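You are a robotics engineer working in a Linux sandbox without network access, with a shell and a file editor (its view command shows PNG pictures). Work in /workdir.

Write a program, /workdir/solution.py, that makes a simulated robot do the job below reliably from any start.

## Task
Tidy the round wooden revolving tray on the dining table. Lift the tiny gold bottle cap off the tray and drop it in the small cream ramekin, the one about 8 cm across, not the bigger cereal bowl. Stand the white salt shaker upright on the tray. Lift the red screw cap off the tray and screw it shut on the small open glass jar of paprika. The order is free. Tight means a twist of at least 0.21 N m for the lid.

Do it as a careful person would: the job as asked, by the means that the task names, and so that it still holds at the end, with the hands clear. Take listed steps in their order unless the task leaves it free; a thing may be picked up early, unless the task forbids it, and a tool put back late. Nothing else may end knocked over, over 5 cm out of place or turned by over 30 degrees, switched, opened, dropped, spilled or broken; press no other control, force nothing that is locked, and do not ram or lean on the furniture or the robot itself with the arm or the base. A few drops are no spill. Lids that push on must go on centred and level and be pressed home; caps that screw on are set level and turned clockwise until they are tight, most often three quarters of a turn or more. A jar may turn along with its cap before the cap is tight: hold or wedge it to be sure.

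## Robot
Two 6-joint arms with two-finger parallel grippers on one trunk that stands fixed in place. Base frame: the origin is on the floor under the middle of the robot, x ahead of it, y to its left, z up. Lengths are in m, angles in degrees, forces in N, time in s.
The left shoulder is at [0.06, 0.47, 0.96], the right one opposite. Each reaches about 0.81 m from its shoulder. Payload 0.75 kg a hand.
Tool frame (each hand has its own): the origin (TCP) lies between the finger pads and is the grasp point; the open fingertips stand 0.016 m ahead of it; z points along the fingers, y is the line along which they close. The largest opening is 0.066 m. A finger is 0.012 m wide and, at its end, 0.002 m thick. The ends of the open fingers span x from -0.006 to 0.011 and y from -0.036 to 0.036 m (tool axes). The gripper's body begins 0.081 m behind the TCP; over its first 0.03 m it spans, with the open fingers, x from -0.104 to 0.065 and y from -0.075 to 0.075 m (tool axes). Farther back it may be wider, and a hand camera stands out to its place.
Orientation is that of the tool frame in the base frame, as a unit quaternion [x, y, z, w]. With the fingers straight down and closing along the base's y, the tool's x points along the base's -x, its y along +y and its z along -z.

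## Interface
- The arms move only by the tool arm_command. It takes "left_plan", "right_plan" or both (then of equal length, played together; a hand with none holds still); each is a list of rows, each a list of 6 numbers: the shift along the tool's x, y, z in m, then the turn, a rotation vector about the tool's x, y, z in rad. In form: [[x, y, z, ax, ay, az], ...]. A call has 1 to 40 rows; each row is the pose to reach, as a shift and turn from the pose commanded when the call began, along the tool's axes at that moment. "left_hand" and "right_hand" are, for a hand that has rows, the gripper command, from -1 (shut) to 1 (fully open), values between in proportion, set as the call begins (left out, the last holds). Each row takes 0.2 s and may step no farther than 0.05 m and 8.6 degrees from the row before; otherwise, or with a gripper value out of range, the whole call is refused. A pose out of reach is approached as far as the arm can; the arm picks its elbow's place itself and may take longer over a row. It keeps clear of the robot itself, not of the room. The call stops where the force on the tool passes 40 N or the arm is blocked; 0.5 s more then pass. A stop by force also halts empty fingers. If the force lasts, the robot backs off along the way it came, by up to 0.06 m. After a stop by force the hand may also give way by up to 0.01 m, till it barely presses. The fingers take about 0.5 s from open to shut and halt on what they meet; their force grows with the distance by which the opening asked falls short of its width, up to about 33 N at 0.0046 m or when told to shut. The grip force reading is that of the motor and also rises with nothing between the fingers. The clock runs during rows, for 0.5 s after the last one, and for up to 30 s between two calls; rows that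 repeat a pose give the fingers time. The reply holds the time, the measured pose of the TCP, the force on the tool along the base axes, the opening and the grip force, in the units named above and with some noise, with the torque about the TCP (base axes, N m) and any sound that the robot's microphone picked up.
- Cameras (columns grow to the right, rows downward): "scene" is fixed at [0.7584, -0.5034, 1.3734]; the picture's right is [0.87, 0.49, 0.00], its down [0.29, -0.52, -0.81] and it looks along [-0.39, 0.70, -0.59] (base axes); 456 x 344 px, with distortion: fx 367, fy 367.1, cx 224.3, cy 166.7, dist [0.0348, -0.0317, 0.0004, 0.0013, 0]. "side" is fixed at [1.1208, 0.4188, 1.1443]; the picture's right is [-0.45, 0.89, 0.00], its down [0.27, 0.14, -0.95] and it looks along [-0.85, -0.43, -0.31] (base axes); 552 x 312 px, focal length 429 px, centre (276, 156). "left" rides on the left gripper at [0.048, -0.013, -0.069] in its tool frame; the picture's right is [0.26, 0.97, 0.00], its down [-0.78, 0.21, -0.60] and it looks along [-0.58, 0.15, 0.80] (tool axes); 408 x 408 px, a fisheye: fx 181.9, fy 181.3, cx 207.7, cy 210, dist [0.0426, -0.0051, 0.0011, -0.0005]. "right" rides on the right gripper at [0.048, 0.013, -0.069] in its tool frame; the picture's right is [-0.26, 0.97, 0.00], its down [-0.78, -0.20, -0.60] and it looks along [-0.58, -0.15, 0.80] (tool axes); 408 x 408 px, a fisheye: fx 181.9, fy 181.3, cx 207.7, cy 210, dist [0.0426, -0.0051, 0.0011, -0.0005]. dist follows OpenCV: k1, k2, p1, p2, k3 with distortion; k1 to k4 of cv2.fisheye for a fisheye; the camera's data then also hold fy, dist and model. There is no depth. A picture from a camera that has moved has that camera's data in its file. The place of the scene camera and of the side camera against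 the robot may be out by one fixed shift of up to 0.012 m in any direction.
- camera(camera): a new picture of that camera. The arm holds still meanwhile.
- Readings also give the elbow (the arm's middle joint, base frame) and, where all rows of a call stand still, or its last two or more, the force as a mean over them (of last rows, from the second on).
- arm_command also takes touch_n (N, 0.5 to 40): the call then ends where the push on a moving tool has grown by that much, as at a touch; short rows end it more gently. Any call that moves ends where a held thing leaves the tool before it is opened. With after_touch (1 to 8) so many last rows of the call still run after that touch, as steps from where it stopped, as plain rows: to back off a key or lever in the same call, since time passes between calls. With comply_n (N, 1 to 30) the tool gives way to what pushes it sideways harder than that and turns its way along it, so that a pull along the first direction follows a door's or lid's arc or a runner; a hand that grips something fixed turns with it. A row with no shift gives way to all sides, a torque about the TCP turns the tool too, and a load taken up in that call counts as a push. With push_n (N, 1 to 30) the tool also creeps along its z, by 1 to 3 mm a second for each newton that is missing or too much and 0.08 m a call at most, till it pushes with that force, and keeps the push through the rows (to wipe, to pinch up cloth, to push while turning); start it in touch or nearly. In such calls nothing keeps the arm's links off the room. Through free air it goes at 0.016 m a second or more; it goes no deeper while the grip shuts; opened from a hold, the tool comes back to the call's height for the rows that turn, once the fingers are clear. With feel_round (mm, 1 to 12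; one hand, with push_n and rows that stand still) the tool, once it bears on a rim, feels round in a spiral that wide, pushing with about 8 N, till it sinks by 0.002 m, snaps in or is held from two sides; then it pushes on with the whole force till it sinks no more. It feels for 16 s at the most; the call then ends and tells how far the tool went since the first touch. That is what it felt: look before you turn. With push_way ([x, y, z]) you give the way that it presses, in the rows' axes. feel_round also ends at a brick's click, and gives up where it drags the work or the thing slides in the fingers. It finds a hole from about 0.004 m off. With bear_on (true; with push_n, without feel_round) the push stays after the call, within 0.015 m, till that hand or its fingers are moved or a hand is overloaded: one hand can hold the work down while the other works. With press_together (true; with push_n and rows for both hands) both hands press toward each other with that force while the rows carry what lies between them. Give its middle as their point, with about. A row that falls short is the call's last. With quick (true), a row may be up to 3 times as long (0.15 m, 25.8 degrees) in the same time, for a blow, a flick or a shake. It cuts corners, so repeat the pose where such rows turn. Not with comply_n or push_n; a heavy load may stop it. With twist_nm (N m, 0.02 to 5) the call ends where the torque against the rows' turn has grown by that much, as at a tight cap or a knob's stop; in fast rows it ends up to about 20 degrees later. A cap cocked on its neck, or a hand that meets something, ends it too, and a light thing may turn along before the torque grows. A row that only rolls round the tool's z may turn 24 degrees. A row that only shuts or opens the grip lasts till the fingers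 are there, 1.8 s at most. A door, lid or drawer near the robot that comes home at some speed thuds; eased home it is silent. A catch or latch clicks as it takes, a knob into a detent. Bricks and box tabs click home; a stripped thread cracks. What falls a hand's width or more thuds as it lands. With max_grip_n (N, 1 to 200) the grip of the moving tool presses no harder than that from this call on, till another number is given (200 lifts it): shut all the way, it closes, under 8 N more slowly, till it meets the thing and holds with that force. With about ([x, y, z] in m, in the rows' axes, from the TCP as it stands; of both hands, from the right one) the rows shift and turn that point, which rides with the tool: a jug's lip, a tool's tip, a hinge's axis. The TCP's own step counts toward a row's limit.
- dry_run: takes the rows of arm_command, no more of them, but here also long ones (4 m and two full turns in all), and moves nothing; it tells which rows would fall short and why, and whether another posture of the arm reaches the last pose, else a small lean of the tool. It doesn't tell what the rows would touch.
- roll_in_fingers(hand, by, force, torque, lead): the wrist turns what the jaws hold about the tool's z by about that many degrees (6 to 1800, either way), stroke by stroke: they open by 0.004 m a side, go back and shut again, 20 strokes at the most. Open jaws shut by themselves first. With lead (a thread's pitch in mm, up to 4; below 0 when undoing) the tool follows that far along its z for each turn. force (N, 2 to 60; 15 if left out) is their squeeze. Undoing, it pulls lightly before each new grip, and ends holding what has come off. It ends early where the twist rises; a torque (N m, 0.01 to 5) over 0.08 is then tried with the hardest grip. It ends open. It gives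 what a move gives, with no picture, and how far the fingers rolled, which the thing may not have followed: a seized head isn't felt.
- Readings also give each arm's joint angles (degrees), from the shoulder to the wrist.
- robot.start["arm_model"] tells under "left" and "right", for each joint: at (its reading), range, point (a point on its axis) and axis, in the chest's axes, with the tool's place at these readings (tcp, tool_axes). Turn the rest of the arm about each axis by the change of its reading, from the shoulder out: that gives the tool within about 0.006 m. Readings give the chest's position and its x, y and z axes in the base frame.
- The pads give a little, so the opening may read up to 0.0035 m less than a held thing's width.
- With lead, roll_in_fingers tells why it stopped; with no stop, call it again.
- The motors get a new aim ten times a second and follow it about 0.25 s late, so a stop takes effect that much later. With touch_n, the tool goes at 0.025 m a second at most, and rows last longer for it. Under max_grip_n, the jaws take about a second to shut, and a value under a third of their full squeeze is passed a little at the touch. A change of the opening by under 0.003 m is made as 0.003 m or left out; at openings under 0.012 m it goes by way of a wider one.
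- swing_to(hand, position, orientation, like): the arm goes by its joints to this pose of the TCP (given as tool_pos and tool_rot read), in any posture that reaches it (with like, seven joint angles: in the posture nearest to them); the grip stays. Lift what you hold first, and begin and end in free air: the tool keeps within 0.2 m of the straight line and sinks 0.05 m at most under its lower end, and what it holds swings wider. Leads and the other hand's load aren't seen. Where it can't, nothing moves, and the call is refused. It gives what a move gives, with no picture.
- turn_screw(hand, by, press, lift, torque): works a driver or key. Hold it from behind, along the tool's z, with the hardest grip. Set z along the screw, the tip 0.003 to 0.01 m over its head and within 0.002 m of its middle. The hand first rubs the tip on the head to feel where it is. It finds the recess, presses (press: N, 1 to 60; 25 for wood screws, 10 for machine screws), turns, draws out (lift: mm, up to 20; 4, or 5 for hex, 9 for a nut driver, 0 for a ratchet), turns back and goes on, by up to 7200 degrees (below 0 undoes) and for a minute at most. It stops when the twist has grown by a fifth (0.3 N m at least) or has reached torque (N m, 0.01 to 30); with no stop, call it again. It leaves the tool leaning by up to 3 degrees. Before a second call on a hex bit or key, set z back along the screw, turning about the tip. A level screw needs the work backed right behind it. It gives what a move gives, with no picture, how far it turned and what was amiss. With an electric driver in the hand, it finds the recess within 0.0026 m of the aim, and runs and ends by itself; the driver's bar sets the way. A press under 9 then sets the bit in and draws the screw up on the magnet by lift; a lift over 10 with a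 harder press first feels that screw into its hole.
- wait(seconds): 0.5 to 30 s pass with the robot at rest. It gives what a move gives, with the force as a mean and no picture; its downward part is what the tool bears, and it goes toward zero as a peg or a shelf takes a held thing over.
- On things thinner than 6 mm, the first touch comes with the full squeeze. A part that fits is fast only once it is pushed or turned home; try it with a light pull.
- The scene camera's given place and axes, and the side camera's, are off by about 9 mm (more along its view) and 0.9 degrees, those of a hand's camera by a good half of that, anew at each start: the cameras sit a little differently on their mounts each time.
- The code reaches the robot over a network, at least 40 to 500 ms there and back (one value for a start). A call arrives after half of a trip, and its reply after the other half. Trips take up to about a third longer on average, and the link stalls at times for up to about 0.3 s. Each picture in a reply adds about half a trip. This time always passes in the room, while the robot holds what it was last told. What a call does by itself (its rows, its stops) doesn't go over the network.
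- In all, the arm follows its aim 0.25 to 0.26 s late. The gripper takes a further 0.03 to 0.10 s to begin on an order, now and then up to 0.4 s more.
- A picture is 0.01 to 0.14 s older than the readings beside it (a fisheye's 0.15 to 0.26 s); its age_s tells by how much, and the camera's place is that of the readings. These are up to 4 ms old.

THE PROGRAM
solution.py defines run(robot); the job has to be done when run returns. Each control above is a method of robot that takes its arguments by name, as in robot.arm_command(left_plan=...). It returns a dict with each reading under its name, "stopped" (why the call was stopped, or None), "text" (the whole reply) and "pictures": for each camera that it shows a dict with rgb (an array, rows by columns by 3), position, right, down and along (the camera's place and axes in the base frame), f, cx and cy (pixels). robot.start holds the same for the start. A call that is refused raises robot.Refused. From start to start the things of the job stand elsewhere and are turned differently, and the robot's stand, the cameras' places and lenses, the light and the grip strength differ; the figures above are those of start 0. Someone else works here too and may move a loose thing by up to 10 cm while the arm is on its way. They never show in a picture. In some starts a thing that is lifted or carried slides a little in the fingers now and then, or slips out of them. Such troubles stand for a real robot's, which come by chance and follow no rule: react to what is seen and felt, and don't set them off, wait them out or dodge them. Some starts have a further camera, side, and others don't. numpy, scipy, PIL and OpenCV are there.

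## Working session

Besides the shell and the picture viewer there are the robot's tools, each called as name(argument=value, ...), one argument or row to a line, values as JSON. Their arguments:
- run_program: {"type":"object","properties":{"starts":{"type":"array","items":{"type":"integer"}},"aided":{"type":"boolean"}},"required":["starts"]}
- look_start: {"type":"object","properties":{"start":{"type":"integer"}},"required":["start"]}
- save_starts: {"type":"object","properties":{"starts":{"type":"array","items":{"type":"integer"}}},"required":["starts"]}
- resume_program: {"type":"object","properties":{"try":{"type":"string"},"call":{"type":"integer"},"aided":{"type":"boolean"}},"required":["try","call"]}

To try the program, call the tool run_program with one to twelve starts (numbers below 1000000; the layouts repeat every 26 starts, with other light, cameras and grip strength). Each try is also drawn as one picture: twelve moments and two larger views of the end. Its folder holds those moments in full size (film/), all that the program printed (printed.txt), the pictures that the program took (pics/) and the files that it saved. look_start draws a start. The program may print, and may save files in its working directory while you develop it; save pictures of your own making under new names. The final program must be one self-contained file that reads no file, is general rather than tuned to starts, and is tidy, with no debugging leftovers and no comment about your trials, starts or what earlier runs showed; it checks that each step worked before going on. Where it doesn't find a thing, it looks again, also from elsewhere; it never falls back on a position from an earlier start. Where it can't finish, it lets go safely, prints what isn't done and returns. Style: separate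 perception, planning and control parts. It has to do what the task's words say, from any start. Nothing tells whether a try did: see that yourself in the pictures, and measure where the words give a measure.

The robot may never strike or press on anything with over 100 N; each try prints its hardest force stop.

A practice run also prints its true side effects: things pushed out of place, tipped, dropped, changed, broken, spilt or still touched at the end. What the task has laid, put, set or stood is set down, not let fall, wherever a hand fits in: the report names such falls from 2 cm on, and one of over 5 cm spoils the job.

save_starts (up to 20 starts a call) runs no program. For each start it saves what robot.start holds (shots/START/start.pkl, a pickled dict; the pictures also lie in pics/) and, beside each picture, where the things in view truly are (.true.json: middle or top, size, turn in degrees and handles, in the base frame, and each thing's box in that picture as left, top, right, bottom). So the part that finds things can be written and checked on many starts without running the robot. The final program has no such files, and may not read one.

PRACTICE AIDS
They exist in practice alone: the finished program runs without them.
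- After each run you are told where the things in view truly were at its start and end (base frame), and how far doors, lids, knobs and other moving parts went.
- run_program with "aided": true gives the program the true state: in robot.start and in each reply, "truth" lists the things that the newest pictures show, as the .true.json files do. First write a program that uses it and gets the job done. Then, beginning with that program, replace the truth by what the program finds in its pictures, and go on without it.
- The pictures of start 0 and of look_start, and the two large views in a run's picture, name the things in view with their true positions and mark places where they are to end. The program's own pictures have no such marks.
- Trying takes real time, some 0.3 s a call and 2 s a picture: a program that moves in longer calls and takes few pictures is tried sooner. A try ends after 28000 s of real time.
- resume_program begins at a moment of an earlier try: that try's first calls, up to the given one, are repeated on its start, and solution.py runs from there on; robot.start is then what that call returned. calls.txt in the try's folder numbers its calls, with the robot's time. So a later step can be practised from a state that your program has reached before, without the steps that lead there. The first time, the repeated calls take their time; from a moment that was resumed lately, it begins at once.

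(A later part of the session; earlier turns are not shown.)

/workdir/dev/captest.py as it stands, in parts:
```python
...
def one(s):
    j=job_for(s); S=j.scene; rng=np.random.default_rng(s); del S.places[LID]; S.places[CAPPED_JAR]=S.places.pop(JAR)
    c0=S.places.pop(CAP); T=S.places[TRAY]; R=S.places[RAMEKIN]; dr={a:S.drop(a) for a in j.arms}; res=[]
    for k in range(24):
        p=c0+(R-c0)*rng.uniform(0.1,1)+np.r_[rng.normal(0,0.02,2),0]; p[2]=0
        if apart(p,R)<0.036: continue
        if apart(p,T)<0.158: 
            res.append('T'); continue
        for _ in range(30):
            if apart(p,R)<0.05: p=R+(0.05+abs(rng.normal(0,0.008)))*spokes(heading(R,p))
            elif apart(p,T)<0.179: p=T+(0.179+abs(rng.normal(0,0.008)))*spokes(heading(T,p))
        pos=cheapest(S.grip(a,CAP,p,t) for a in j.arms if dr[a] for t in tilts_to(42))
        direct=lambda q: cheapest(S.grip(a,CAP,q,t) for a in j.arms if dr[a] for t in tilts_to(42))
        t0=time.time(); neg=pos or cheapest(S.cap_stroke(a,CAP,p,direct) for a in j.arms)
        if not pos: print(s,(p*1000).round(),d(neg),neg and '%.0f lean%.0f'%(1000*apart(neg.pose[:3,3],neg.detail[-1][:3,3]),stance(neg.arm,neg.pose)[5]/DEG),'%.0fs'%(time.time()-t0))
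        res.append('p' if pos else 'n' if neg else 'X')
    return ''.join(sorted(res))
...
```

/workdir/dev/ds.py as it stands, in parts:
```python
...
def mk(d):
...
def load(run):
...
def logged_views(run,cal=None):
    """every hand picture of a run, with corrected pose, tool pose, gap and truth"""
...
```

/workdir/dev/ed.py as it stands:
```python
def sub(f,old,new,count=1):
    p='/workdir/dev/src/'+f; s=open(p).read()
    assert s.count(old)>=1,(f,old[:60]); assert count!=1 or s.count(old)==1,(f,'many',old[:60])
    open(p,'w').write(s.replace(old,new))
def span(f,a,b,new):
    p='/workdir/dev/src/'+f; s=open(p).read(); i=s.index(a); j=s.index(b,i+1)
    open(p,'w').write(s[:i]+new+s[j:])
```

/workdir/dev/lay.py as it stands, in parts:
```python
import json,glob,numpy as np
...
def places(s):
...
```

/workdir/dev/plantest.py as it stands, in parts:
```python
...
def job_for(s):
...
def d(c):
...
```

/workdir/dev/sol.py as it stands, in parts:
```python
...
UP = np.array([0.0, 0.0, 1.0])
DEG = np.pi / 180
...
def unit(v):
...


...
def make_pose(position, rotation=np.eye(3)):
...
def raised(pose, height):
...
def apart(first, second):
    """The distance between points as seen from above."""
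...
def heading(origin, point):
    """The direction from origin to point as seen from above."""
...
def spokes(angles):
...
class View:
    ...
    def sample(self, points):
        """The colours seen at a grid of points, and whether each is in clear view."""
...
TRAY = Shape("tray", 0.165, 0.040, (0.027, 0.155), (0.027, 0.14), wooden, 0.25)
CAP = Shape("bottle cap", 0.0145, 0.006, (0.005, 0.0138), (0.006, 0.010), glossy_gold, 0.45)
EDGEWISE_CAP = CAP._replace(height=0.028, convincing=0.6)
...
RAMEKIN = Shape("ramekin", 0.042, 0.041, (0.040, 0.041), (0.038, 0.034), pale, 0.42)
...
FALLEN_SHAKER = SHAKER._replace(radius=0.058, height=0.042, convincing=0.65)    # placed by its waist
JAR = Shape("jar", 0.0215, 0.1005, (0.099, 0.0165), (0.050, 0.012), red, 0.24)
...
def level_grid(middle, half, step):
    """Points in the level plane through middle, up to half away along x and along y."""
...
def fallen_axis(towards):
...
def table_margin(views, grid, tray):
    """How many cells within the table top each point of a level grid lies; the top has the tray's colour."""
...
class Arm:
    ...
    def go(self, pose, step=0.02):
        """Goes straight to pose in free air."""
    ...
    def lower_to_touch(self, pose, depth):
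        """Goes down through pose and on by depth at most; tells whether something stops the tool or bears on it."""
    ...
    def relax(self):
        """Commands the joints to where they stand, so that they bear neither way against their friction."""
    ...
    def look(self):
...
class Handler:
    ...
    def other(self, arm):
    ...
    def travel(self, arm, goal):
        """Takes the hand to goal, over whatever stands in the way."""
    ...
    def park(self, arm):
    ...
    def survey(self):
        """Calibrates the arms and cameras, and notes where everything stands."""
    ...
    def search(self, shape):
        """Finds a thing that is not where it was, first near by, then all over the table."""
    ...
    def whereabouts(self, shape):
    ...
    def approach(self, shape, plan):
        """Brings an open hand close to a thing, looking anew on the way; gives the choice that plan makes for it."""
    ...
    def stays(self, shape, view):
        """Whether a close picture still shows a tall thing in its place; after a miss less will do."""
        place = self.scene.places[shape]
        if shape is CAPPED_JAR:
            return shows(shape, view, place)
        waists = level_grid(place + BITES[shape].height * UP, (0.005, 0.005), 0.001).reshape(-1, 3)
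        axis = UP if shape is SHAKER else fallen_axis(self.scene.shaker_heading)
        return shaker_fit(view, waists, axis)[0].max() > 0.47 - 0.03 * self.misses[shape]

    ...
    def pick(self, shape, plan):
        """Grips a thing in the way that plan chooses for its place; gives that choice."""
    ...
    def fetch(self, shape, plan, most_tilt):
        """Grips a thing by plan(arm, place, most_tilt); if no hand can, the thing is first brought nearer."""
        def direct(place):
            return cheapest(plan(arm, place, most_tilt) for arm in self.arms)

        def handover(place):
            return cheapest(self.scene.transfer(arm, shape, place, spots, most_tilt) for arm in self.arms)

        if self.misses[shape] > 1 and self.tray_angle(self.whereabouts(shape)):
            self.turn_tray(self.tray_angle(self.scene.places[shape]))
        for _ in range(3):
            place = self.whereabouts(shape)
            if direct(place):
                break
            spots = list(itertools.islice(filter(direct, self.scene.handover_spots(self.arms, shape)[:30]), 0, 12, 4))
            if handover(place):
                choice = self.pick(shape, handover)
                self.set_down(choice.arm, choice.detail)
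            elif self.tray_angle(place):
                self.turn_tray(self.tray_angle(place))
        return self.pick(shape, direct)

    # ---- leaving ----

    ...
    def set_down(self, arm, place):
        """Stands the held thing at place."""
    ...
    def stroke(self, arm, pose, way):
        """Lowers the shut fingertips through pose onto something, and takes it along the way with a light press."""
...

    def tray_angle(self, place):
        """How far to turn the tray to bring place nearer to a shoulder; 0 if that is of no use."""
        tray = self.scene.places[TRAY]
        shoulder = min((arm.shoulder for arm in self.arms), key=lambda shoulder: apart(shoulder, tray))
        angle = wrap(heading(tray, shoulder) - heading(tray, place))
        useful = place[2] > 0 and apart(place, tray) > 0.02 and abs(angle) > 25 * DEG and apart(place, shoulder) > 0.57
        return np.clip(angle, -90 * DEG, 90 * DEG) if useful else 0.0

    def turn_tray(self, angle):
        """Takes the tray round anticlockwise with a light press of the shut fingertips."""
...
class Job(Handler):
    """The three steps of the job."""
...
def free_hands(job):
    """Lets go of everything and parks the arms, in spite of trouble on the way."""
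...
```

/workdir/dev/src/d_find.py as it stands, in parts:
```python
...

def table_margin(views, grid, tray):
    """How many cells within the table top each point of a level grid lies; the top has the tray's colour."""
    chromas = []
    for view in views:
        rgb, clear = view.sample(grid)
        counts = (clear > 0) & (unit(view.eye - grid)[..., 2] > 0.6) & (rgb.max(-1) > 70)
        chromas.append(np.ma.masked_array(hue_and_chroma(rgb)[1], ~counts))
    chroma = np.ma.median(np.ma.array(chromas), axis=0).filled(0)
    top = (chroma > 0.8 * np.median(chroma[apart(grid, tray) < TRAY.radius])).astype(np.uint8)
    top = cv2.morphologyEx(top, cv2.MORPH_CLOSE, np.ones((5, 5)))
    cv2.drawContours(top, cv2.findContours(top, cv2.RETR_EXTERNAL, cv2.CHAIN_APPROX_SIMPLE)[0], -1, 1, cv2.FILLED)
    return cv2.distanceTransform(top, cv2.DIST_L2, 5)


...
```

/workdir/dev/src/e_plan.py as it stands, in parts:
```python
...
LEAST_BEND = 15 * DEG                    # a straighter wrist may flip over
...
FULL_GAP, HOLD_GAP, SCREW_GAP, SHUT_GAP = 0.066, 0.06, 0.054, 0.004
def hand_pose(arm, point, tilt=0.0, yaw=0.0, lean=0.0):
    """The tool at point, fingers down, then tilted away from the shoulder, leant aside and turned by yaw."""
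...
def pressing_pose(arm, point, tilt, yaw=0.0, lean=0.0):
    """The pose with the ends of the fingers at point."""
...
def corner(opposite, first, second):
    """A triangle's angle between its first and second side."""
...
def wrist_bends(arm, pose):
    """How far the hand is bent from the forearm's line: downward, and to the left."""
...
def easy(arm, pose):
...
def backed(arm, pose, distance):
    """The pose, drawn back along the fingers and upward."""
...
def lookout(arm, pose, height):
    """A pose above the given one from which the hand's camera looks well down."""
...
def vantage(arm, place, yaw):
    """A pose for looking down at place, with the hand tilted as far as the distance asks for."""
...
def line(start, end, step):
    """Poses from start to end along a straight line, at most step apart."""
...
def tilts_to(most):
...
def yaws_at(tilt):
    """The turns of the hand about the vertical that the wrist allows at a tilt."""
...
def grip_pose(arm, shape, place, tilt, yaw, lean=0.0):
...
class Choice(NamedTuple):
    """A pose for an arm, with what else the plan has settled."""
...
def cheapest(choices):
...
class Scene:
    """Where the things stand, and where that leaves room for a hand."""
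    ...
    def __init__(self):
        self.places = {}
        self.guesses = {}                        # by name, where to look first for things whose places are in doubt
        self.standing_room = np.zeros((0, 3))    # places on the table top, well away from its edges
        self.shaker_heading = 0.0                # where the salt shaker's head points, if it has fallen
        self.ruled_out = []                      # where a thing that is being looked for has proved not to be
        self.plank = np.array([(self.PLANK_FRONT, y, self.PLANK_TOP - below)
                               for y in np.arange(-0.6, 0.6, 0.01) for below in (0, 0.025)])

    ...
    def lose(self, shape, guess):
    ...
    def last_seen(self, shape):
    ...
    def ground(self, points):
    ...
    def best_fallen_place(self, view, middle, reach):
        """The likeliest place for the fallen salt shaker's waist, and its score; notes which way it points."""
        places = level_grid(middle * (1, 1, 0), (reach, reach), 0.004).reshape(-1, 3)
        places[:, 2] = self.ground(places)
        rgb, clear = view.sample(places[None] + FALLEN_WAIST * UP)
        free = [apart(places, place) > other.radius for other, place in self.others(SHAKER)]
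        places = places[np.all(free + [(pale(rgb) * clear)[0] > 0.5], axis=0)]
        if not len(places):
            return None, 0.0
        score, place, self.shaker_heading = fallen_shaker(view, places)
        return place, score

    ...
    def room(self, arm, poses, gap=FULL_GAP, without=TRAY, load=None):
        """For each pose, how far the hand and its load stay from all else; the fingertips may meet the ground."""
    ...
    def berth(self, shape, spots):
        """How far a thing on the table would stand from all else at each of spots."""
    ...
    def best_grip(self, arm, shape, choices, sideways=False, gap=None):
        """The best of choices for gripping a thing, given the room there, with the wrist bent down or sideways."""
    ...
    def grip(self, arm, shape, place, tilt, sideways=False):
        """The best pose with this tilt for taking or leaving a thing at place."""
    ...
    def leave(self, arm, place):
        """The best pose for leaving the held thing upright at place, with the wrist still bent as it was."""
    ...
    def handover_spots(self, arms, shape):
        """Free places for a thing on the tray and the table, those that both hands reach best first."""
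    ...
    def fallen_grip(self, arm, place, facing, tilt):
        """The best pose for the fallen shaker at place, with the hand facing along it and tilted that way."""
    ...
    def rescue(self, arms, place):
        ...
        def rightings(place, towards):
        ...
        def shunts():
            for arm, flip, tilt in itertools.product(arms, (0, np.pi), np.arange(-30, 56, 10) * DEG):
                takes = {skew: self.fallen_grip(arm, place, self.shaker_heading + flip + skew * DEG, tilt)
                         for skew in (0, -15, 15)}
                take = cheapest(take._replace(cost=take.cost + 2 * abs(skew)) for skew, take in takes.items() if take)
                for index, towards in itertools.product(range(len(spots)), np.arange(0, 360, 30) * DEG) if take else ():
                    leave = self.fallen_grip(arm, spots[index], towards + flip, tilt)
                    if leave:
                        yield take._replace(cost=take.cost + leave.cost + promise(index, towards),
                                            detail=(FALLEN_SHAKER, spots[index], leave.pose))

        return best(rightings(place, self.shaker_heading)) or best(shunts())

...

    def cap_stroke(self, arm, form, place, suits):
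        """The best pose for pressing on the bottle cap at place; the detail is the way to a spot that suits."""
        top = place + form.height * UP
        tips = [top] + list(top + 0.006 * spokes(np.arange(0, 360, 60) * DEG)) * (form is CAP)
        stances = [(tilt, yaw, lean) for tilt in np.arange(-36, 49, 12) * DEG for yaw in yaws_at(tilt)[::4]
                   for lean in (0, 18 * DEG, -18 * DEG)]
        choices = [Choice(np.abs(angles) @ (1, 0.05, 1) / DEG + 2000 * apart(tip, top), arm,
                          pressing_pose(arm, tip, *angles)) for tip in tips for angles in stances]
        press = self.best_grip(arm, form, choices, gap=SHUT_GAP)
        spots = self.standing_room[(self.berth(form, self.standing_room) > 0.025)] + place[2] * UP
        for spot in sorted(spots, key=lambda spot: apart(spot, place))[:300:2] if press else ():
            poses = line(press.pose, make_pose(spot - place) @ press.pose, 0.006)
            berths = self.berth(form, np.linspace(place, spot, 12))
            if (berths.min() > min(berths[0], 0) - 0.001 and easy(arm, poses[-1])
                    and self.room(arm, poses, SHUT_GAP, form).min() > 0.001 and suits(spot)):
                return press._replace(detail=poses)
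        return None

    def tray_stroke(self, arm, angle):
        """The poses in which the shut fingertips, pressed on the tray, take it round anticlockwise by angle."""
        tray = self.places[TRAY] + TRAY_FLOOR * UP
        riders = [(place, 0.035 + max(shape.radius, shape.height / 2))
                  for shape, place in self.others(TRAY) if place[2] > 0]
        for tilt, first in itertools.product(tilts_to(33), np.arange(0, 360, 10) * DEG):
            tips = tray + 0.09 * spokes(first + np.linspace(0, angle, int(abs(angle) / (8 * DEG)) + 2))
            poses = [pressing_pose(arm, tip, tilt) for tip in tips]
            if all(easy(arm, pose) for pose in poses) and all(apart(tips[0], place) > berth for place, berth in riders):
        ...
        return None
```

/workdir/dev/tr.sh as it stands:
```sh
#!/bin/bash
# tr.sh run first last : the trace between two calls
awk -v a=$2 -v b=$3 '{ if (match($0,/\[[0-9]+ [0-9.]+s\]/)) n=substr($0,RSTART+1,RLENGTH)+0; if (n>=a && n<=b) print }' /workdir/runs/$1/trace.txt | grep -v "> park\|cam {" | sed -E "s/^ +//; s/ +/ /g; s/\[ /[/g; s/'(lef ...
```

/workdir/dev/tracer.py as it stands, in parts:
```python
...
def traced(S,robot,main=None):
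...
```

```bash
cd /workdir/dev; cat > /tmp/e4.py <<'E'
from ed import *
span('e_plan.py','''    def cap_stroke(self''','''    def tray_stroke(''','''    def cap_stroke(self, arm, form, place):
        """The best pose for pressing on the bottle cap; the detail is a way that topples it or draws it into the open."""
        top = place + form.height * UP
        if form is EDGEWISE_CAP:
            tips, ends = [top], place + np.outer((0.024, -0.024), spokes(self.headings[form]))
        else:
            tips, ends = [top, *(top + 0.006 * spokes(np.arange(0, 360, 60) * DEG))], self.handover_spots([arm], form)
        stances = [(tilt, yaw, lean) for tilt in np.arange(-36, 49, 12) * DEG for yaw in yaws_at(tilt)[::4]
                   for lean in (0, 18 * DEG, -18 * DEG)]
        choices = [Choice(np.abs(angles) @ (1, 0.05, 1) / DEG + 2000 * apart(tip, top), arm,
                          pressing_pose(arm, tip, *angles)) for tip in tips for angles in stances]
        press = self.best_grip(arm, form, choices, gap=SHUT_GAP)
        for end in sorted(ends[ends[:, 2] == place[2]], key=lambda end: apart(end, place))[:40] if press else ():
            poses = line(press.pose, make_pose(end - place) @ press.pose, 0.006)
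            berths = self.berth(form, np.linspace(place, end, 20))
            if (berths.min() > min(berths[0], 0) - 0.001 and easy(arm, poses[-1])
                    and self.room(arm, poses, SHUT_GAP, form).min() > 0.001):
                return press._replace(detail=poses)
        return None

''')
sub('e_plan.py',"self.shaker_heading = 0.0                # where the salt shaker's head points, if it has fallen","self.headings = {}                       # where the axes of things that lie on their sides point")
sub('e_plan.py',"score, place, self.shaker_heading =","score, place, self.headings[FALLEN_SHAKER] =")
sub('e_plan.py',"self.fallen_grip(arm, place, self.shaker_heading + flip + skew * DEG, tilt)","self.fallen_grip(arm, place, self.headings[FALLEN_SHAKER] + flip + skew * DEG, tilt)")
sub('e_plan.py',"rightings(place, self.shaker_heading)","rightings(place, self.headings[FALLEN_SHAKER])")
sub('g_job.py',"fallen_axis(self.scene.shaker_heading)","fallen_axis(self.scene.headings[shape])")
sub('g_job.py','''    def tray_angle(self, place):''','''    def stroke_cap(self, form):
        """Topples the bottle cap if it stands on edge, or else draws it out of a tight corner."""
        _, arm, pose, way = self.approach(
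            form, lambda place: cheapest(self.scene.cap_stroke(arm, form, place) for arm in self.arms))
        self.scene.lose(form, way[-1][:3, 3])
        self.stroke(arm, pose, way)

    def tray_angle(self, place):''')
sub('g_job.py','''                self.turn_tray(self.tray_angle(place))
        return''','''                self.turn_tray(self.tray_angle(place))
            elif shape is CAP:
                self.stroke_cap(CAP)
        return''')
E
PYTHONPATH=/workdir/dev:$PYTHONPATH python3 /tmp/e4.py; ./build.sh; sed -i 's/S.cap_stroke(a,CAP,p,direct)/S.cap_stroke(a,CAP,p)/' captest.py; python3 captest.py | tail -1
cat > exp5.py <<'E'
"""dev: stands the cap on edge on purpose, takes pictures, topples it by the truth, drags it"""
import sys; sys.path.insert(0,'/workdir/dev')
import sol as S, tracer, numpy as np
from sol import *
def tr(rec):
    t=rec.truth['bottle cap']; return t['centre'],t.get('tilt'),t['yaw']
def stand_on_edge(job,rec,rng,near):
    sc=job.scene; T=sc.places[TRAY]
    def plan(p):
        ch=[Choice(abs(y),a,grip_pose(a,CAP,p,-33*DEG,y)) for a in job.arms for y in yaws_at(33*DEG)]
        return cheapest(sc.best_grip(a,CAP,[c for c in ch if c.arm is a]) for a in job.arms)
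    if not plan(job.whereabouts(CAP)):
        arm=job.fetch(CAP,lambda a,p,m: cheapest(sc.grip(a,CAP,p,t) for t in tilts_to(m)),42).arm
        spots=sorted(sc.handover_spots([arm],CAP),key=lambda s: abs(apart(s,arm.shoulder)-0.36))
        job.set_down(arm,next(s for s in spots if plan(s) and sc.leave(arm,s)))
    arm=job.pick(CAP,plan).arm
    for _ in range(2000):
        p=near+np.r_[rng.normal(0,0.06,2),0]; p[2]=sc.ground(p)
        if p[2]==0 and apart(sc.standing_room,p).min()>0.008 or 0.135<apart(p,T)<0.185: continue
        y=rng.uniform(-35,35)*DEG; pose=hand_pose(arm,p+0.0145*UP,55*DEG,y)@make_pose(-0.013*UP)
        if easy(arm,raised(pose,0.03)) and wrist_bends(arm,pose)[0]>LEAST_BEND and sc.room(arm,[pose],0.043,CAP)[0]>0.002: break
    else: print('no lay'); return None
    arm.load=arm.load._replace(hang=0.025); job.travel(arm,raised(pose,0.03)); arm.go(raised(pose,0.012)); arm.lower_to_touch(pose,0.008); arm.relax(); arm.grip(0.043); arm.load=None
    arm.go(backed(arm,arm.pose,0.03)); arm.go(raised(arm.pose,0.04)); arm.grip(FULL_GAP); sc.lose(CAP,p)
    return p,heading(arm.shoulder,p)+y,arm
def main(rec):
    job=Job(rec); job.survey(); sc=job.scene; rng=np.random.default_rng(int(abs(rec.start['left_force'][0]*1000+rec.start['right_force'][1]*77+rec.start['right_tool_pos'][1]*1e4)))
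    job.search(RAMEKIN)
    for k in range(3):
      try:
        r=stand_on_edge(job,rec,rng,sc.places[TRAY] if k==1 else (sc.places[RAMEKIN]+sc.places[TRAY])/2)
        if r is None: continue
        p,h,arm=r
        for yaw in (0,70,-70):
            job.travel(arm,vantage(arm,p+np.r_[rng.normal(0,0.03,2),0],yaw*DEG)); arm.look()
        c,tilt,yaw=tr(rec); print('[%d] stood'%len(rec.log),c,tilt,yaw,'h%.0f'%(h/DEG))
        if tilt==90:
            p=np.r_[c[:2],sc.ground(np.array(c))]; sc.headings[EDGEWISE_CAP]=h
            ch=cheapest(sc.cap_stroke(a,EDGEWISE_CAP,p) for a in job.arms)
            if not ch: print('no stroke'); break
            arm=ch.arm; job.park(job.other(arm))
            for z in (0.09,0.04): job.travel(arm,lookout(arm,ch.pose,z)); arm.look()
            job.stroke(arm,ch.pose,ch.detail); arm.look(); print('[%d] toppled'%len(rec.log),tr(rec))
        job.search(CAP); job.stroke_cap(CAP); g=sc.last_seen(CAP); job.search(CAP); print('[%d] dragged'%len(rec.log),tr(rec),'aim',g*1000)
      except Trouble: free_hands(job)
    free_hands(job)
def run(robot): tracer.traced(S,robot,main)
E
cp exp5.py ../solution.py
```

```text
Counter({'T': 296, 'p': 205, 'X': 33, 'n': 27})
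```

run_program(
  starts=[216,220,214,225],
  aided=true,
)

```text
start 216: the program ran to its end; ended at 408 s after 231 calls; force stops 0; side effects: none; picture: runs/042_start216/film.png
truly, at the start (base frame, m): bottle cap middle [0.606, 0.175, 0.78], turned 36.0 degrees; ramekin middle [0.442, 0.327, 0.77], turned -34.0 degrees; salt shaker middle [0.635, -0.134, 0.791], turned -159.0 degrees; middle of the revolving tray top [0.54, 0.097, 0.777], turned 45.0 degrees; spice jar middle [0.256, 0.174, 0.8], turned 153.0 degrees; lid middle [0.455, 0.111, 0.786], turned 45.0 degrees; revolving tray top middle [0.54, 0.097, 0.772], turned to -0.0 degrees (shut 0.0, open 360.0); blue dish cloth middle [0.656, 0.403, 0.751], its own corners [[0.878, 0.412, 0.751], [0.655, 0.617, 0.752], [0.445, 0.396, 0.751], [0.669, 0.192, 0.751]], 100% lying open
truly, at the end (base frame, m): bottle cap middle [0.64, 0.092, 0.78], turned 39.0 degrees; ramekin middle [0.442, 0.327, 0.77], turned -34.0 degrees; salt shaker middle [0.635, -0.134, 0.791], turned -159.0 degrees; middle of the revolving tray top [0.54, 0.097, 0.777], turned 50.0 degrees; spice jar middle [0.256, 0.174, 0.8], turned 153.0 degrees
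truly, parts that move: revolving tray top turns from 0 (shut) to 360 (open) degrees: -0 at the start, -3.1 to 4.5 on the way, 4.5 at the end
[69] T: a move was stopped (stopped in row 2 (left hand): the held thing left the tool; the commanded pose i
[208] stood [0.631, 0.081, 0.78] 0 35.0 h1
[230] dragged ([0.64, 0.092, 0.78], 0, 39.0) aim [637.2 108.5  27. ]
calls 232 pics 44 time 407

start 220: the program ran to its end; ended at 245 s after 177 calls; force stops 0; side effects: none; picture: runs/042_start220/film.png
truly, at the start (base frame, m): bottle cap middle [0.561, 0.039, 0.78], turned -176.0 degrees; ramekin middle [0.297, 0.351, 0.77], turned 48.0 degrees; salt shaker middle [0.561, -0.062, 0.791], turned 6.0 degrees; middle of the revolving tray top [0.51, 0.126, 0.777], turned 45.0 degrees; spice jar middle [0.252, 0.235, 0.8], turned -36.0 degrees; lid middle [0.425, 0.141, 0.786], turned 45.0 degrees; revolving tray top middle [0.51, 0.126, 0.772], turned to -0.0 degrees (shut 0.0, open 360.0); blue dish cloth middle [0.621, 0.438, 0.751], its own corners [[0.843, 0.448, 0.751], [0.62, 0.652, 0.752], [0.41, 0.432, 0.751], [0.633, 0.227, 0.751]], 100% lying open
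truly, at the end (base frame, m): bottle cap middle [0.416, 0.495, 0.753], turned 160.0 degrees; ramekin middle [0.297, 0.351, 0.77], turned 48.0 degrees; salt shaker middle [0.561, -0.062, 0.791], turned 6.0 degrees; middle of the revolving tray top [0.51, 0.126, 0.777], turned 45.0 degrees; spice jar middle [0.252, 0.235, 0.8], turned -36.0 degrees
truly, parts that move: revolving tray top turns from 0 (shut) to 360 (open) degrees: -0 at the start, -0.4 to -0 on the way, -0.4 at the end
no lay
[120] T: the bottle cap is not where it was
no lay
calls 178 pics 37 time 245

start 214: the program ran to its end; ended at 252 s after 140 calls; force stops 0; side effects: none; picture: runs/042_start214/film.png
truly, at the start (base frame, m): bottle cap middle [0.405, -0.269, 0.78], turned 30.0 degrees; ramekin middle [0.434, 0.075, 0.77], turned -170.0 degrees; salt shaker middle [0.436, -0.476, 0.791], turned -126.0 degrees; middle of the revolving tray top [0.45, -0.238, 0.777], turned 0.0 degrees; spice jar middle [0.501, -0.018, 0.8], turned 68.0 degrees; lid middle [0.4, -0.168, 0.786], turned 0.0 degrees; revolving tray top middle [0.45, -0.238, 0.772], turned to -0.0 degrees (shut 0.0, open 360.0)
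truly, at the end (base frame, m): bottle cap middle [0.35, -0.208, 0.78], turned 27.0 degrees; ramekin middle [0.434, 0.075, 0.77], turned -170.0 degrees; salt shaker middle [0.436, -0.476, 0.791], turned -126.0 degrees; middle of the revolving tray top [0.45, -0.238, 0.777], turned 0.0 degrees; spice jar middle [0.501, -0.018, 0.8], turned 68.0 degrees; mug middle [0.413, -0.696, 0.796], turned -160.0 degrees; revolving tray top middle [0.45, -0.238, 0.772], turned to -0.3 degrees (shut 0.0, open 360.0); lid middle [0.4, -0.168, 0.786], turned 0.0 degrees
truly, parts that move: revolving tray top turns from 0 (shut) to 360 (open) degrees: -0 at the start, -0.3 to 0.3 on the way, -0.3 at the end
no lay
[78] T: the bottle cap is not where it was
no lay
calls 141 pics 34 time 252

start 225: the program ran to its end; ended at 267 s after 188 calls; force stops 0; side effects: crown cap on the floor; picture: runs/042_start225/film.png
truly, at the start (base frame, m): bottle cap middle [0.615, -0.065, 0.78], turned 32.0 degrees; ramekin middle [0.344, 0.356, 0.77], turned -169.0 degrees; salt shaker middle [0.626, -0.145, 0.791], turned 140.0 degrees; middle of the revolving tray top [0.589, 0.047, 0.777], turned 45.0 degrees; spice jar middle [0.29, 0.188, 0.8], turned 37.0 degrees; lid middle [0.504, 0.062, 0.786], turned 45.0 degrees; blue dish cloth middle [0.621, 0.438, 0.751], its own corners [[0.843, 0.448, 0.751], [0.619, 0.652, 0.752], [0.41, 0.432, 0.751], [0.633, 0.228, 0.751]], 100% lying open; revolving tray top middle [0.589, 0.047, 0.772], turned to -0.0 degrees (shut 0.0, open 360.0)
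truly, at the end (base frame, m): bottle cap middle [0.333, -0.554, 0.003], turned 0.0 degrees; ramekin middle [0.344, 0.356, 0.77], turned -169.0 degrees; salt shaker middle [0.626, -0.145, 0.791], turned 140.0 degrees; middle of the revolving tray top [0.589, 0.047, 0.777], turned 48.0 degrees; spice jar middle [0.29, 0.188, 0.8], turned 37.0 degrees
truly, parts that move: revolving tray top turns from 0 (shut) to 360 (open) degrees: -0 at the start, -0 to 2.6 on the way, 2.6 at the end
[91] T: the bottle cap slid in the fingers as it was set down
[141] T: the bottle cap is not to be seen
[188] T: the bottle cap is not to be seen
calls 189 pics 76 time 267
```

```bash
cd /workdir/dev; ./tr.sh 042_start225 58 92 130 | tail -32; echo; ./tr.sh 042_start216 208 231 130
```

```text
= pick -> Choice(63 right t33 y-5)
= fetch -> Choice(63 right t33 y-5)
> set_down(right [480. -410. 0.])
> bring(right P[474.7 -405.3 17.9])
[68 105.8s] arm6 r p[618.1 -66.8 96.8] t32 y-5 l-1 F[0 -1 -7] T0.04 g27.4 
[69 107.0s] arm3 r p[618.3 -87.1 122.4] t33 y-7 l-1 F[25 18 -3] T-0.03 g27.4 
[70 112.0s] arm22 r p[479.6 -405.1 49. ] t34 y-51 l1 F[8 4 -10] T0.02 g27.4 
[71 113.2s] arm3 r p[477. -406.6 37.2] t33 y-51 l0 F[2 2 5] T0.02 g27.4 
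> land(right P[474.7 -405.3 17.9])
[72 114.2s] arm2 r p[474. -406.2 33.4] t33 y-51 l-0 F[-2 -1 4] T0.07 g27.4 
[73 115.1s] arm2 r p[474.7 -406.7 31.8] t33 y-51 l-0 F[2 1 6] T-0.09 g27.4 
[74 116.1s] arm2 r p[473.6 -407. 27.6] t33 y-51 l-0 F[-3 -1 5] T-0.08 g27.4 
[75 117.0s] arm2 r p[473.6 -407. 25.3] t33 y-51 l-0 F[-3 -1 6] T-0.04 g27.4 
[76 118.0s] arm2 r p[473.6 -406.8 22.5] t33 y-51 l-0 F[-5 -1 6] T-0.06 g27.4 
[77 119.0s] arm2 r p[473.4 -406.9 20.8] t33 y-51 l-0 F[-4 -1 6] T-0.06 g27.4 
[78 120.0s] arm2 r p[473.2 -407.1 17.3] t33 y-51 l-1 F[-9 -2 6] T-0.05 g27.4 
[79 120.9s] arm2 r p[473.8 -406.7 14.8] t33 y-51 l-1 F[-9 -3 6] T-0.08 g27.4 
[80 121.9s] arm2 r p[473.9 -406.7 12.6] t33 y-51 l-1 F[-7 -2 7] T-0.06 g27.4 
[81 123.0s] arm2 r p[474.2 -406.3 9.4] t33 y-51 l-1 F[-8 -2 7] T-0.02 g27.4 
[82 123.9s] arm2 r p[474.2 -406.2 6.7] t33 y-51 l-0 F[-7 -1 6] T-0.08 g27.4 
[83 124.9s] arm2 r p[474.7 -405.9 5. ] t33 y-51 l-0 F[-6 -1 6] T-0.05 g27.4 
[84 125.9s] arm2 r p[474.4 -406.5 1.2] t33 y-51 l-0 F[-4 -1 6] T-0.05 g27.4 
[85 126.8s] arm2 r p[473.8 -406.8 -0.9] t33 y-51 l-1 F[-7 -2 7] T-0.06 g27.4 
[86 127.8s] arm2 r p[474.3 -406.9 -3.4] t33 y-51 l-0 F[-6 -2 6] T-0.05 g27.4 
[87 128.8s] arm2 r p[473.8 -406.9 -6.6] t33 y-51 l-0 F[-6 0 6] T-0.01 g27.4 
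[88 129.5s] arm1 r p[473.9 -407.5 -6.3] t33 y-51 l-0 F[-3 -1 0] T-0.11 g27.4 
[89 130.5s] arm2 {h: 0.3} r p[473. -407.5 -6.7] t33 y-51 l-1 F[-4 0 -2] T0.05 g43.6 [('heard', 'thud, thud')]
[90 132.1s] arm5 r p[459.2 -391.9 51.4] t33 y-54 l-0 F[11 4 -10] T0.04 g43.6 
[91 133.2s] arm2 {h: 1.0} r p[458.1 -392.6 51.1] t33 y-54 l-0 F[11 6 -8] T-0.13 g65.9 
TROUBLE in land(right P[474.7 -405.3 17.9]): the bottle cap slid in the fingers as it was set down
> let_go()
[92 135.6s] arm9 r p[455.8 -390.5 178.2] t33 y-54 l-0 F[0 -2 -9] T0.01 g65.9 

[208 368.3s] arm9 l p[637.6 87.8 198. ] t39 y-0 l0 F[-23 17 -3] T0.04 g65.5 
= best_place(bottle cap) -> ([633. 87. 27.] 0.752) err [2. 6.]
= look_round -> True
> stroke_cap(bottle cap)
> approach(bottle cap)
[210 371.3s] arm5 l p[626.3 95.1 201.2] t36 y-10 l-0 F[-2 2 -7] T-0.01 g65.5 
[211 373.4s] arm6 l p[627.2 93.7 132.6] t36 y-10 l0 F[3 -2 5] T-0.02 g65.5 
= best_place(bottle cap) -> ([632. 88. 27.] 0.704) err [1. 7.]
[213 376.1s] arm3 l p[625.9 93.6 131.1] t36 y-10 l0 F[28 -16 -4] T-0.08 g65.5 
[214 378.0s] arm5 l p[624.9 92.7 87.4] t36 y-10 l0 F[3 -2 5] T-0.06 g65.5 
= best_place(bottle cap) -> ([632. 88. 27.] 0.660) err [1. 7.]
= approach -> Choice(36 left t36 y-10)
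> stroke(left P[625.2 94.5 45.9])
[216 380.6s] arm2 {h: -0.88} l p[624.1 93.8 83.9] t36 y-10 l0 F[-15 9 2] T0.04 g3.2 
[217 382.2s] arm3 l p[625.8 94.9 64.7] t36 y-10 l0 F[3 -2 5] T-0.11 g3.2 
[218 383.8s] arm3 l p[625.1 94.7 57.3] t36 y-10 l-0 F[2 -1 5] T-0.05 g3.2 
[219 385.1s] arm2 l p[625. 95. 54.9] t36 y-10 l0 F[1 0 5] T0.01 g3.2 
[220 386.5s] arm2 l p[625.1 94.8 52.5] t36 y-10 l0 F[5 -2 6] T-0.05 g3.2 
[221 387.8s] arm2 l p[625.5 94.3 52.4] t36 y-10 l0 F[-3 2 8] T-0.01 g3.2 
[222 389.2s] arm2 l p[625.7 93.3 52.1] t37 y-10 l0 F[-9 5 8] T-0.05 g3.2 
[223 390.7s] arm3 l p[625.8 93.1 52. ] t37 y-10 l0 F[-3 2 8] T0.09 g3.2 
[224 392.9s] arm6 l p[632.9 104.9 52. ] t36 y-12 l-0 F[-21 10 10] T0.02 g3.5 
[225 394.9s] arm5 l p[634.1 107.2 105.9] t36 y-12 l0 F[2 0 -10] T0.02 g3.2 
[226 396.6s] arm2 {h: 1.0} l p[634.7 107.6 108. ] t36 y-12 l0 F[0 -1 -8] T-0.00 g66.1 
> search(bottle cap)
> look_round(bottle cap)
[227 399.1s] arm7 l p[636.9 109.9 201.8] t36 y-12 l0 F[4 -2 -6] T0.01 g66.1 
[228 400.8s] arm4 l p[636.3 107.7 197.3] t39 y-0 l0 F[28 -17 2] T-0.01 g66.1 
= best_place(bottle cap) -> ([642. 98. 27.] 0.748) err [2. 6.]
= look_round -> True
> let_go()
[230 405.8s] arm16 l p[313.5 470.1 336.1] t2 y-0 l-1 F[13 0 5] T0.04 g66.1 
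[231 407.3s] arm3 l p[308.7 471.5 328.1] t-0 y-0 l-1 F[0 0 5] T-0.04 g66.1 
```

View /workdir/runs/042_start225/film.png

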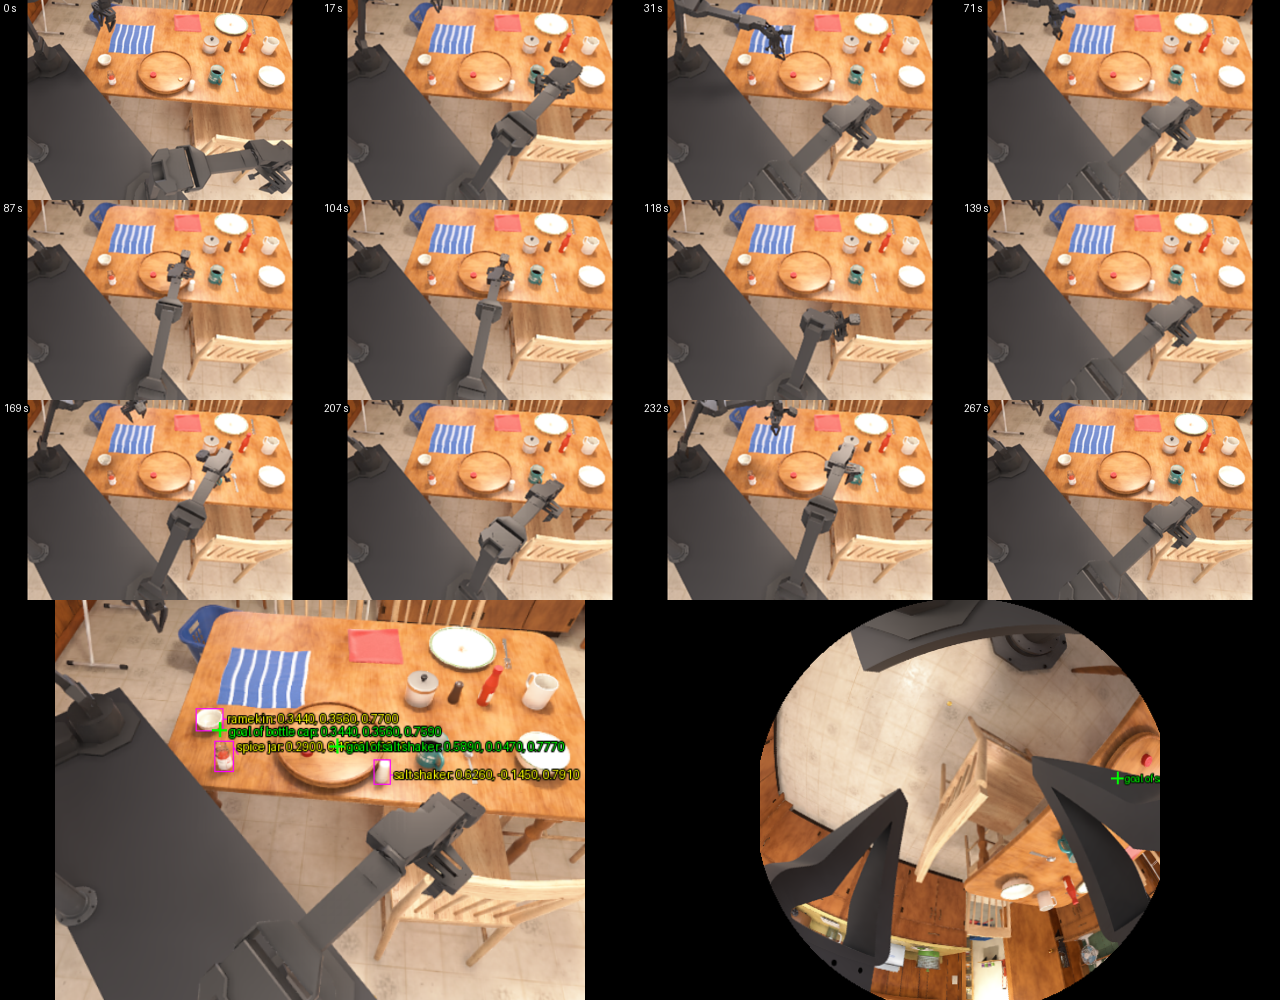

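```bash
cd /workdir/dev; rm -f /tmp/*.png; cat > /tmp/m1.py <<'E'
from ds import *
from plantest import on_table
import os
runs=sorted(glob.glob('/workdir/runs/04[01]_start*'),key=lambda r:int(r.split('start')[1])%26)
out=[]
for r in runs:
    s=int(r.split('start')[1])%26
    V=logged_views(r.split('/')[-1])[:22]; t=V[-1].truth['middle of the revolving tray']; tray=np.r_[t['top'][:2],0]
    out.append((r[-3:],s,[v.__dict__ for v in V],tray))
pickle.dump(out,open('/workdir/dev/surv.pkl','wb'))
E
PYTHONPATH=/workdir/dev:$PYTHONPATH python3 /tmp/m1.py; cat > /tmp/m2.py <<'E'
from ds import *
from plantest import on_table
T=[]
for name,s,V,tray in pickle.load(open('/workdir/dev/surv.pkl','rb')):
    V=[mk(v) for v in V]; grid=level_grid(Scene.MIDDLE,Scene.HALF,0.005)
    inside=0.005*table_margin(V,grid,tray)>JAR.radius+0.013
    cs=[]
    for v in V:
        rgb,clear=v.sample(grid); m=(clear>0)&(unit(v.eye-grid)[...,2]>0.6); cs.append(np.ma.masked_array(rgb,np.repeat(~m[...,None],3,-1)))
    im=np.ma.median(np.ma.array(cs),axis=0).filled(0).astype(np.uint8)
    im[inside^(cv2.erode(inside.astype(np.uint8),np.ones((3,3)))>0)]=(0,255,0)
    im=np.ascontiguousarray(im[::-1,::-1]); cv2.putText(im,'%s/%d'%(name,s),(2,12),0,0.4,(255,255,255)); T.append(im)
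T+=[T[0]*0]*(-len(T)%6)
cv2.imwrite('/tmp/tab.png',np.vstack([np.hstack(T[i:i+6]) for i in range(0,len(T),6)])[...,::-1])
E
PYTHONPATH=/workdir/dev:$PYTHONPATH python3 /tmp/m2.py
```

```text
(no output)
```

View /tmp/tab.png

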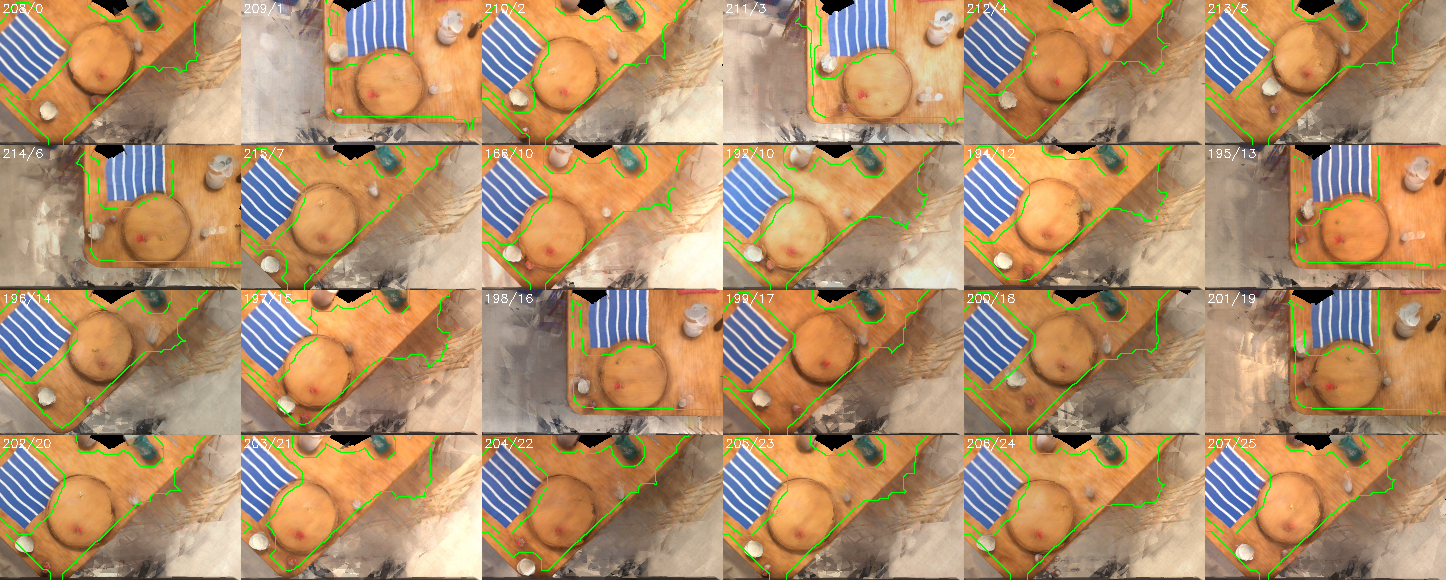

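```bash
cd /workdir/dev; cat > /tmp/e5.py <<'E'
from ed import *
sub('d_find.py','''    cv2.drawContours(top, cv2.findContours(top, cv2.RETR_EXTERNAL, cv2.CHAIN_APPROX_SIMPLE)[0], -1, 1, cv2.FILLED)
    return cv2.distanceTransform(top, cv2.DIST_L2, 5)
''','''    cv2.drawContours(top, cv2.findContours(top, cv2.RETR_EXTERNAL, cv2.CHAIN_APPROX_SIMPLE)[0], -1, 1, cv2.FILLED)
    return cv2.distanceTransform(within_long_edges(top), cv2.DIST_L2, 5)
''')
sub('d_find.py','''def table_margin(views, grid, tray):''','''def within_long_edges(top):
    """A map of the table top without what lies beyond the line of a long straight edge, such as a chair's seat."""
    cells = np.moveaxis(np.indices(top.shape), 0, -1)
    border = cells[top > cv2.erode(top, np.ones((3, 3)), iterations=2)]
    kept = top.copy()
    for normal in spokes(np.arange(0, 360) * DEG)[:, :2]:
        depths, counts = np.unique(np.round(border @ normal), return_counts=True)
        beyond = cells @ normal > depths[counts.argmax()] + 2
        if counts.max() > 75 and top[beyond].sum() < 0.3 * top.sum():
            kept[beyond] = 0
    return kept


def table_margin(views, grid, tray):''')
E
PYTHONPATH=/workdir/dev:$PYTHONPATH python3 /tmp/e5.py; ./build.sh; rm /tmp/tab.png; PYTHONPATH=/workdir/dev:$PYTHONPATH python3 /tmp/m2.py
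```

```text
(no output)
```

View /tmp/tab.png

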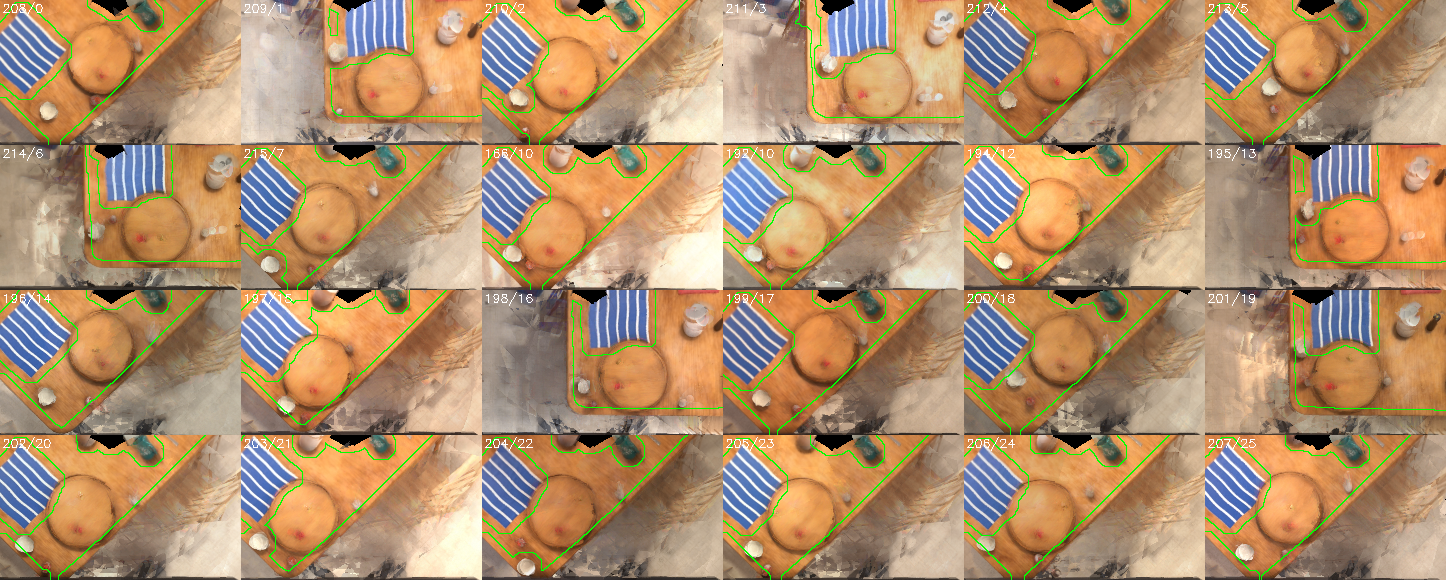

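```bash
cd /workdir/dev; cat > /tmp/m3.py <<'E'
from ds import *
import sol
f=sol.within_long_edges
for name,s,V,tray in pickle.load(open('/workdir/dev/surv.pkl','rb')):
    V=[mk(v) for v in V]; grid=level_grid(Scene.MIDDLE,Scene.HALF,0.005)
    sol.within_long_edges=f; new=0.005*table_margin(V,grid,tray)
    sol.within_long_edges=lambda t:t; old=0.005*table_margin(V,grid,tray)
    m=(old>0.0345)&(grid[...,1]>(-0.6 if s in (1,3,6,13,16,19) else 0.0))&(grid[...,0]<0.62)&(grid[...,0]>0.22)
    lost=m&(new<=0.0345); print('%s/%d:%d/%d(%.0f)'%(name,s,lost.sum(),m.sum(),1000*(old-new)[lost].max() if lost.any() else 0),end='  ')
E
PYTHONPATH=/workdir/dev:$PYTHONPATH python3 /tmp/m3.py; cat > /tmp/l1.py <<'E'
from plantest import *
j=job_for(12); S=j.scene; a=j.arms[0]
for p in ((0.4,0.25,0),(0.45,0.15,0.027),(0.35,0.28,0)):
  p=np.array(p)
  for t in (45,50,55):
    for y in (0,30):
        pose=hand_pose(a,p+0.0145*UP,t*DEG,y*DEG)@make_pose(-0.013*UP); print(p,t,y,easy(a,raised(pose,.03)),'%.0f'%(wrist_bends(a,pose)[0]/DEG),'%.0f'%(1000*S.room(a,[pose],0.043,CAP)[0]))
E
PYTHONPATH=/workdir/dev:$PYTHONPATH python3 /tmp/l1.py
```

```text
208/0:7/5008(4)  209/1:99/8485(46)  210/2:63/4588(14)  211/3:43/8326(35)  212/4:93/4759(15)  213/5:13/5055(7)  214/6:52/8524(15)  215/7:43/4656(14)  166/10:3/5229(3)  192/10:14/5217(7)  194/12:89/5135(23)  195/13:87/8215(26)  196/14:36/4742(10)  197/15:36/4904(9)  198/16:57/8656(5)  199/17:90/5011(21)  200/18:38/5022(14)  201/19:58/8700(20)  202/20:14/5167(8)  203/21:45/4768(11)  204/22:50/4823(14)  205/23:33/5220(10)  206/24:11/5196(10)  207/25:47/5105(14)  [0.4  0.25 0.  ] 45 0 True -31 0
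[0.4  0.25 0.  ] 45 30 True -17 0
[0.4  0.25 0.  ] 50 0 True -41 0
[0.4  0.25 0.  ] 50 30 True -24 0
[0.4  0.25 0.  ] 55 0 True -50 0
[0.4  0.25 0.  ] 55 30 True -32 0
[0.45 0.15 0.03] 45 0 True -13 0
[0.45 0.15 0.03] 45 30 True -1 0
[0.45 0.15 0.03] 50 0 True -22 0
[0.45 0.15 0.03] 50 30 True -9 0
[0.45 0.15 0.03] 55 0 True -30 0
[0.45 0.15 0.03] 55 30 True -17 0
[0.35 0.28 0.  ] 45 0 True -40 0
[0.35 0.28 0.  ] 45 30 True -23 0
[0.35 0.28 0.  ] 50 0 True -51 0
[0.35 0.28 0.  ] 50 30 True -31 0
[0.35 0.28 0.  ] 55 0 True -62 0
[0.35 0.28 0.  ] 55 30 True -38 0
```

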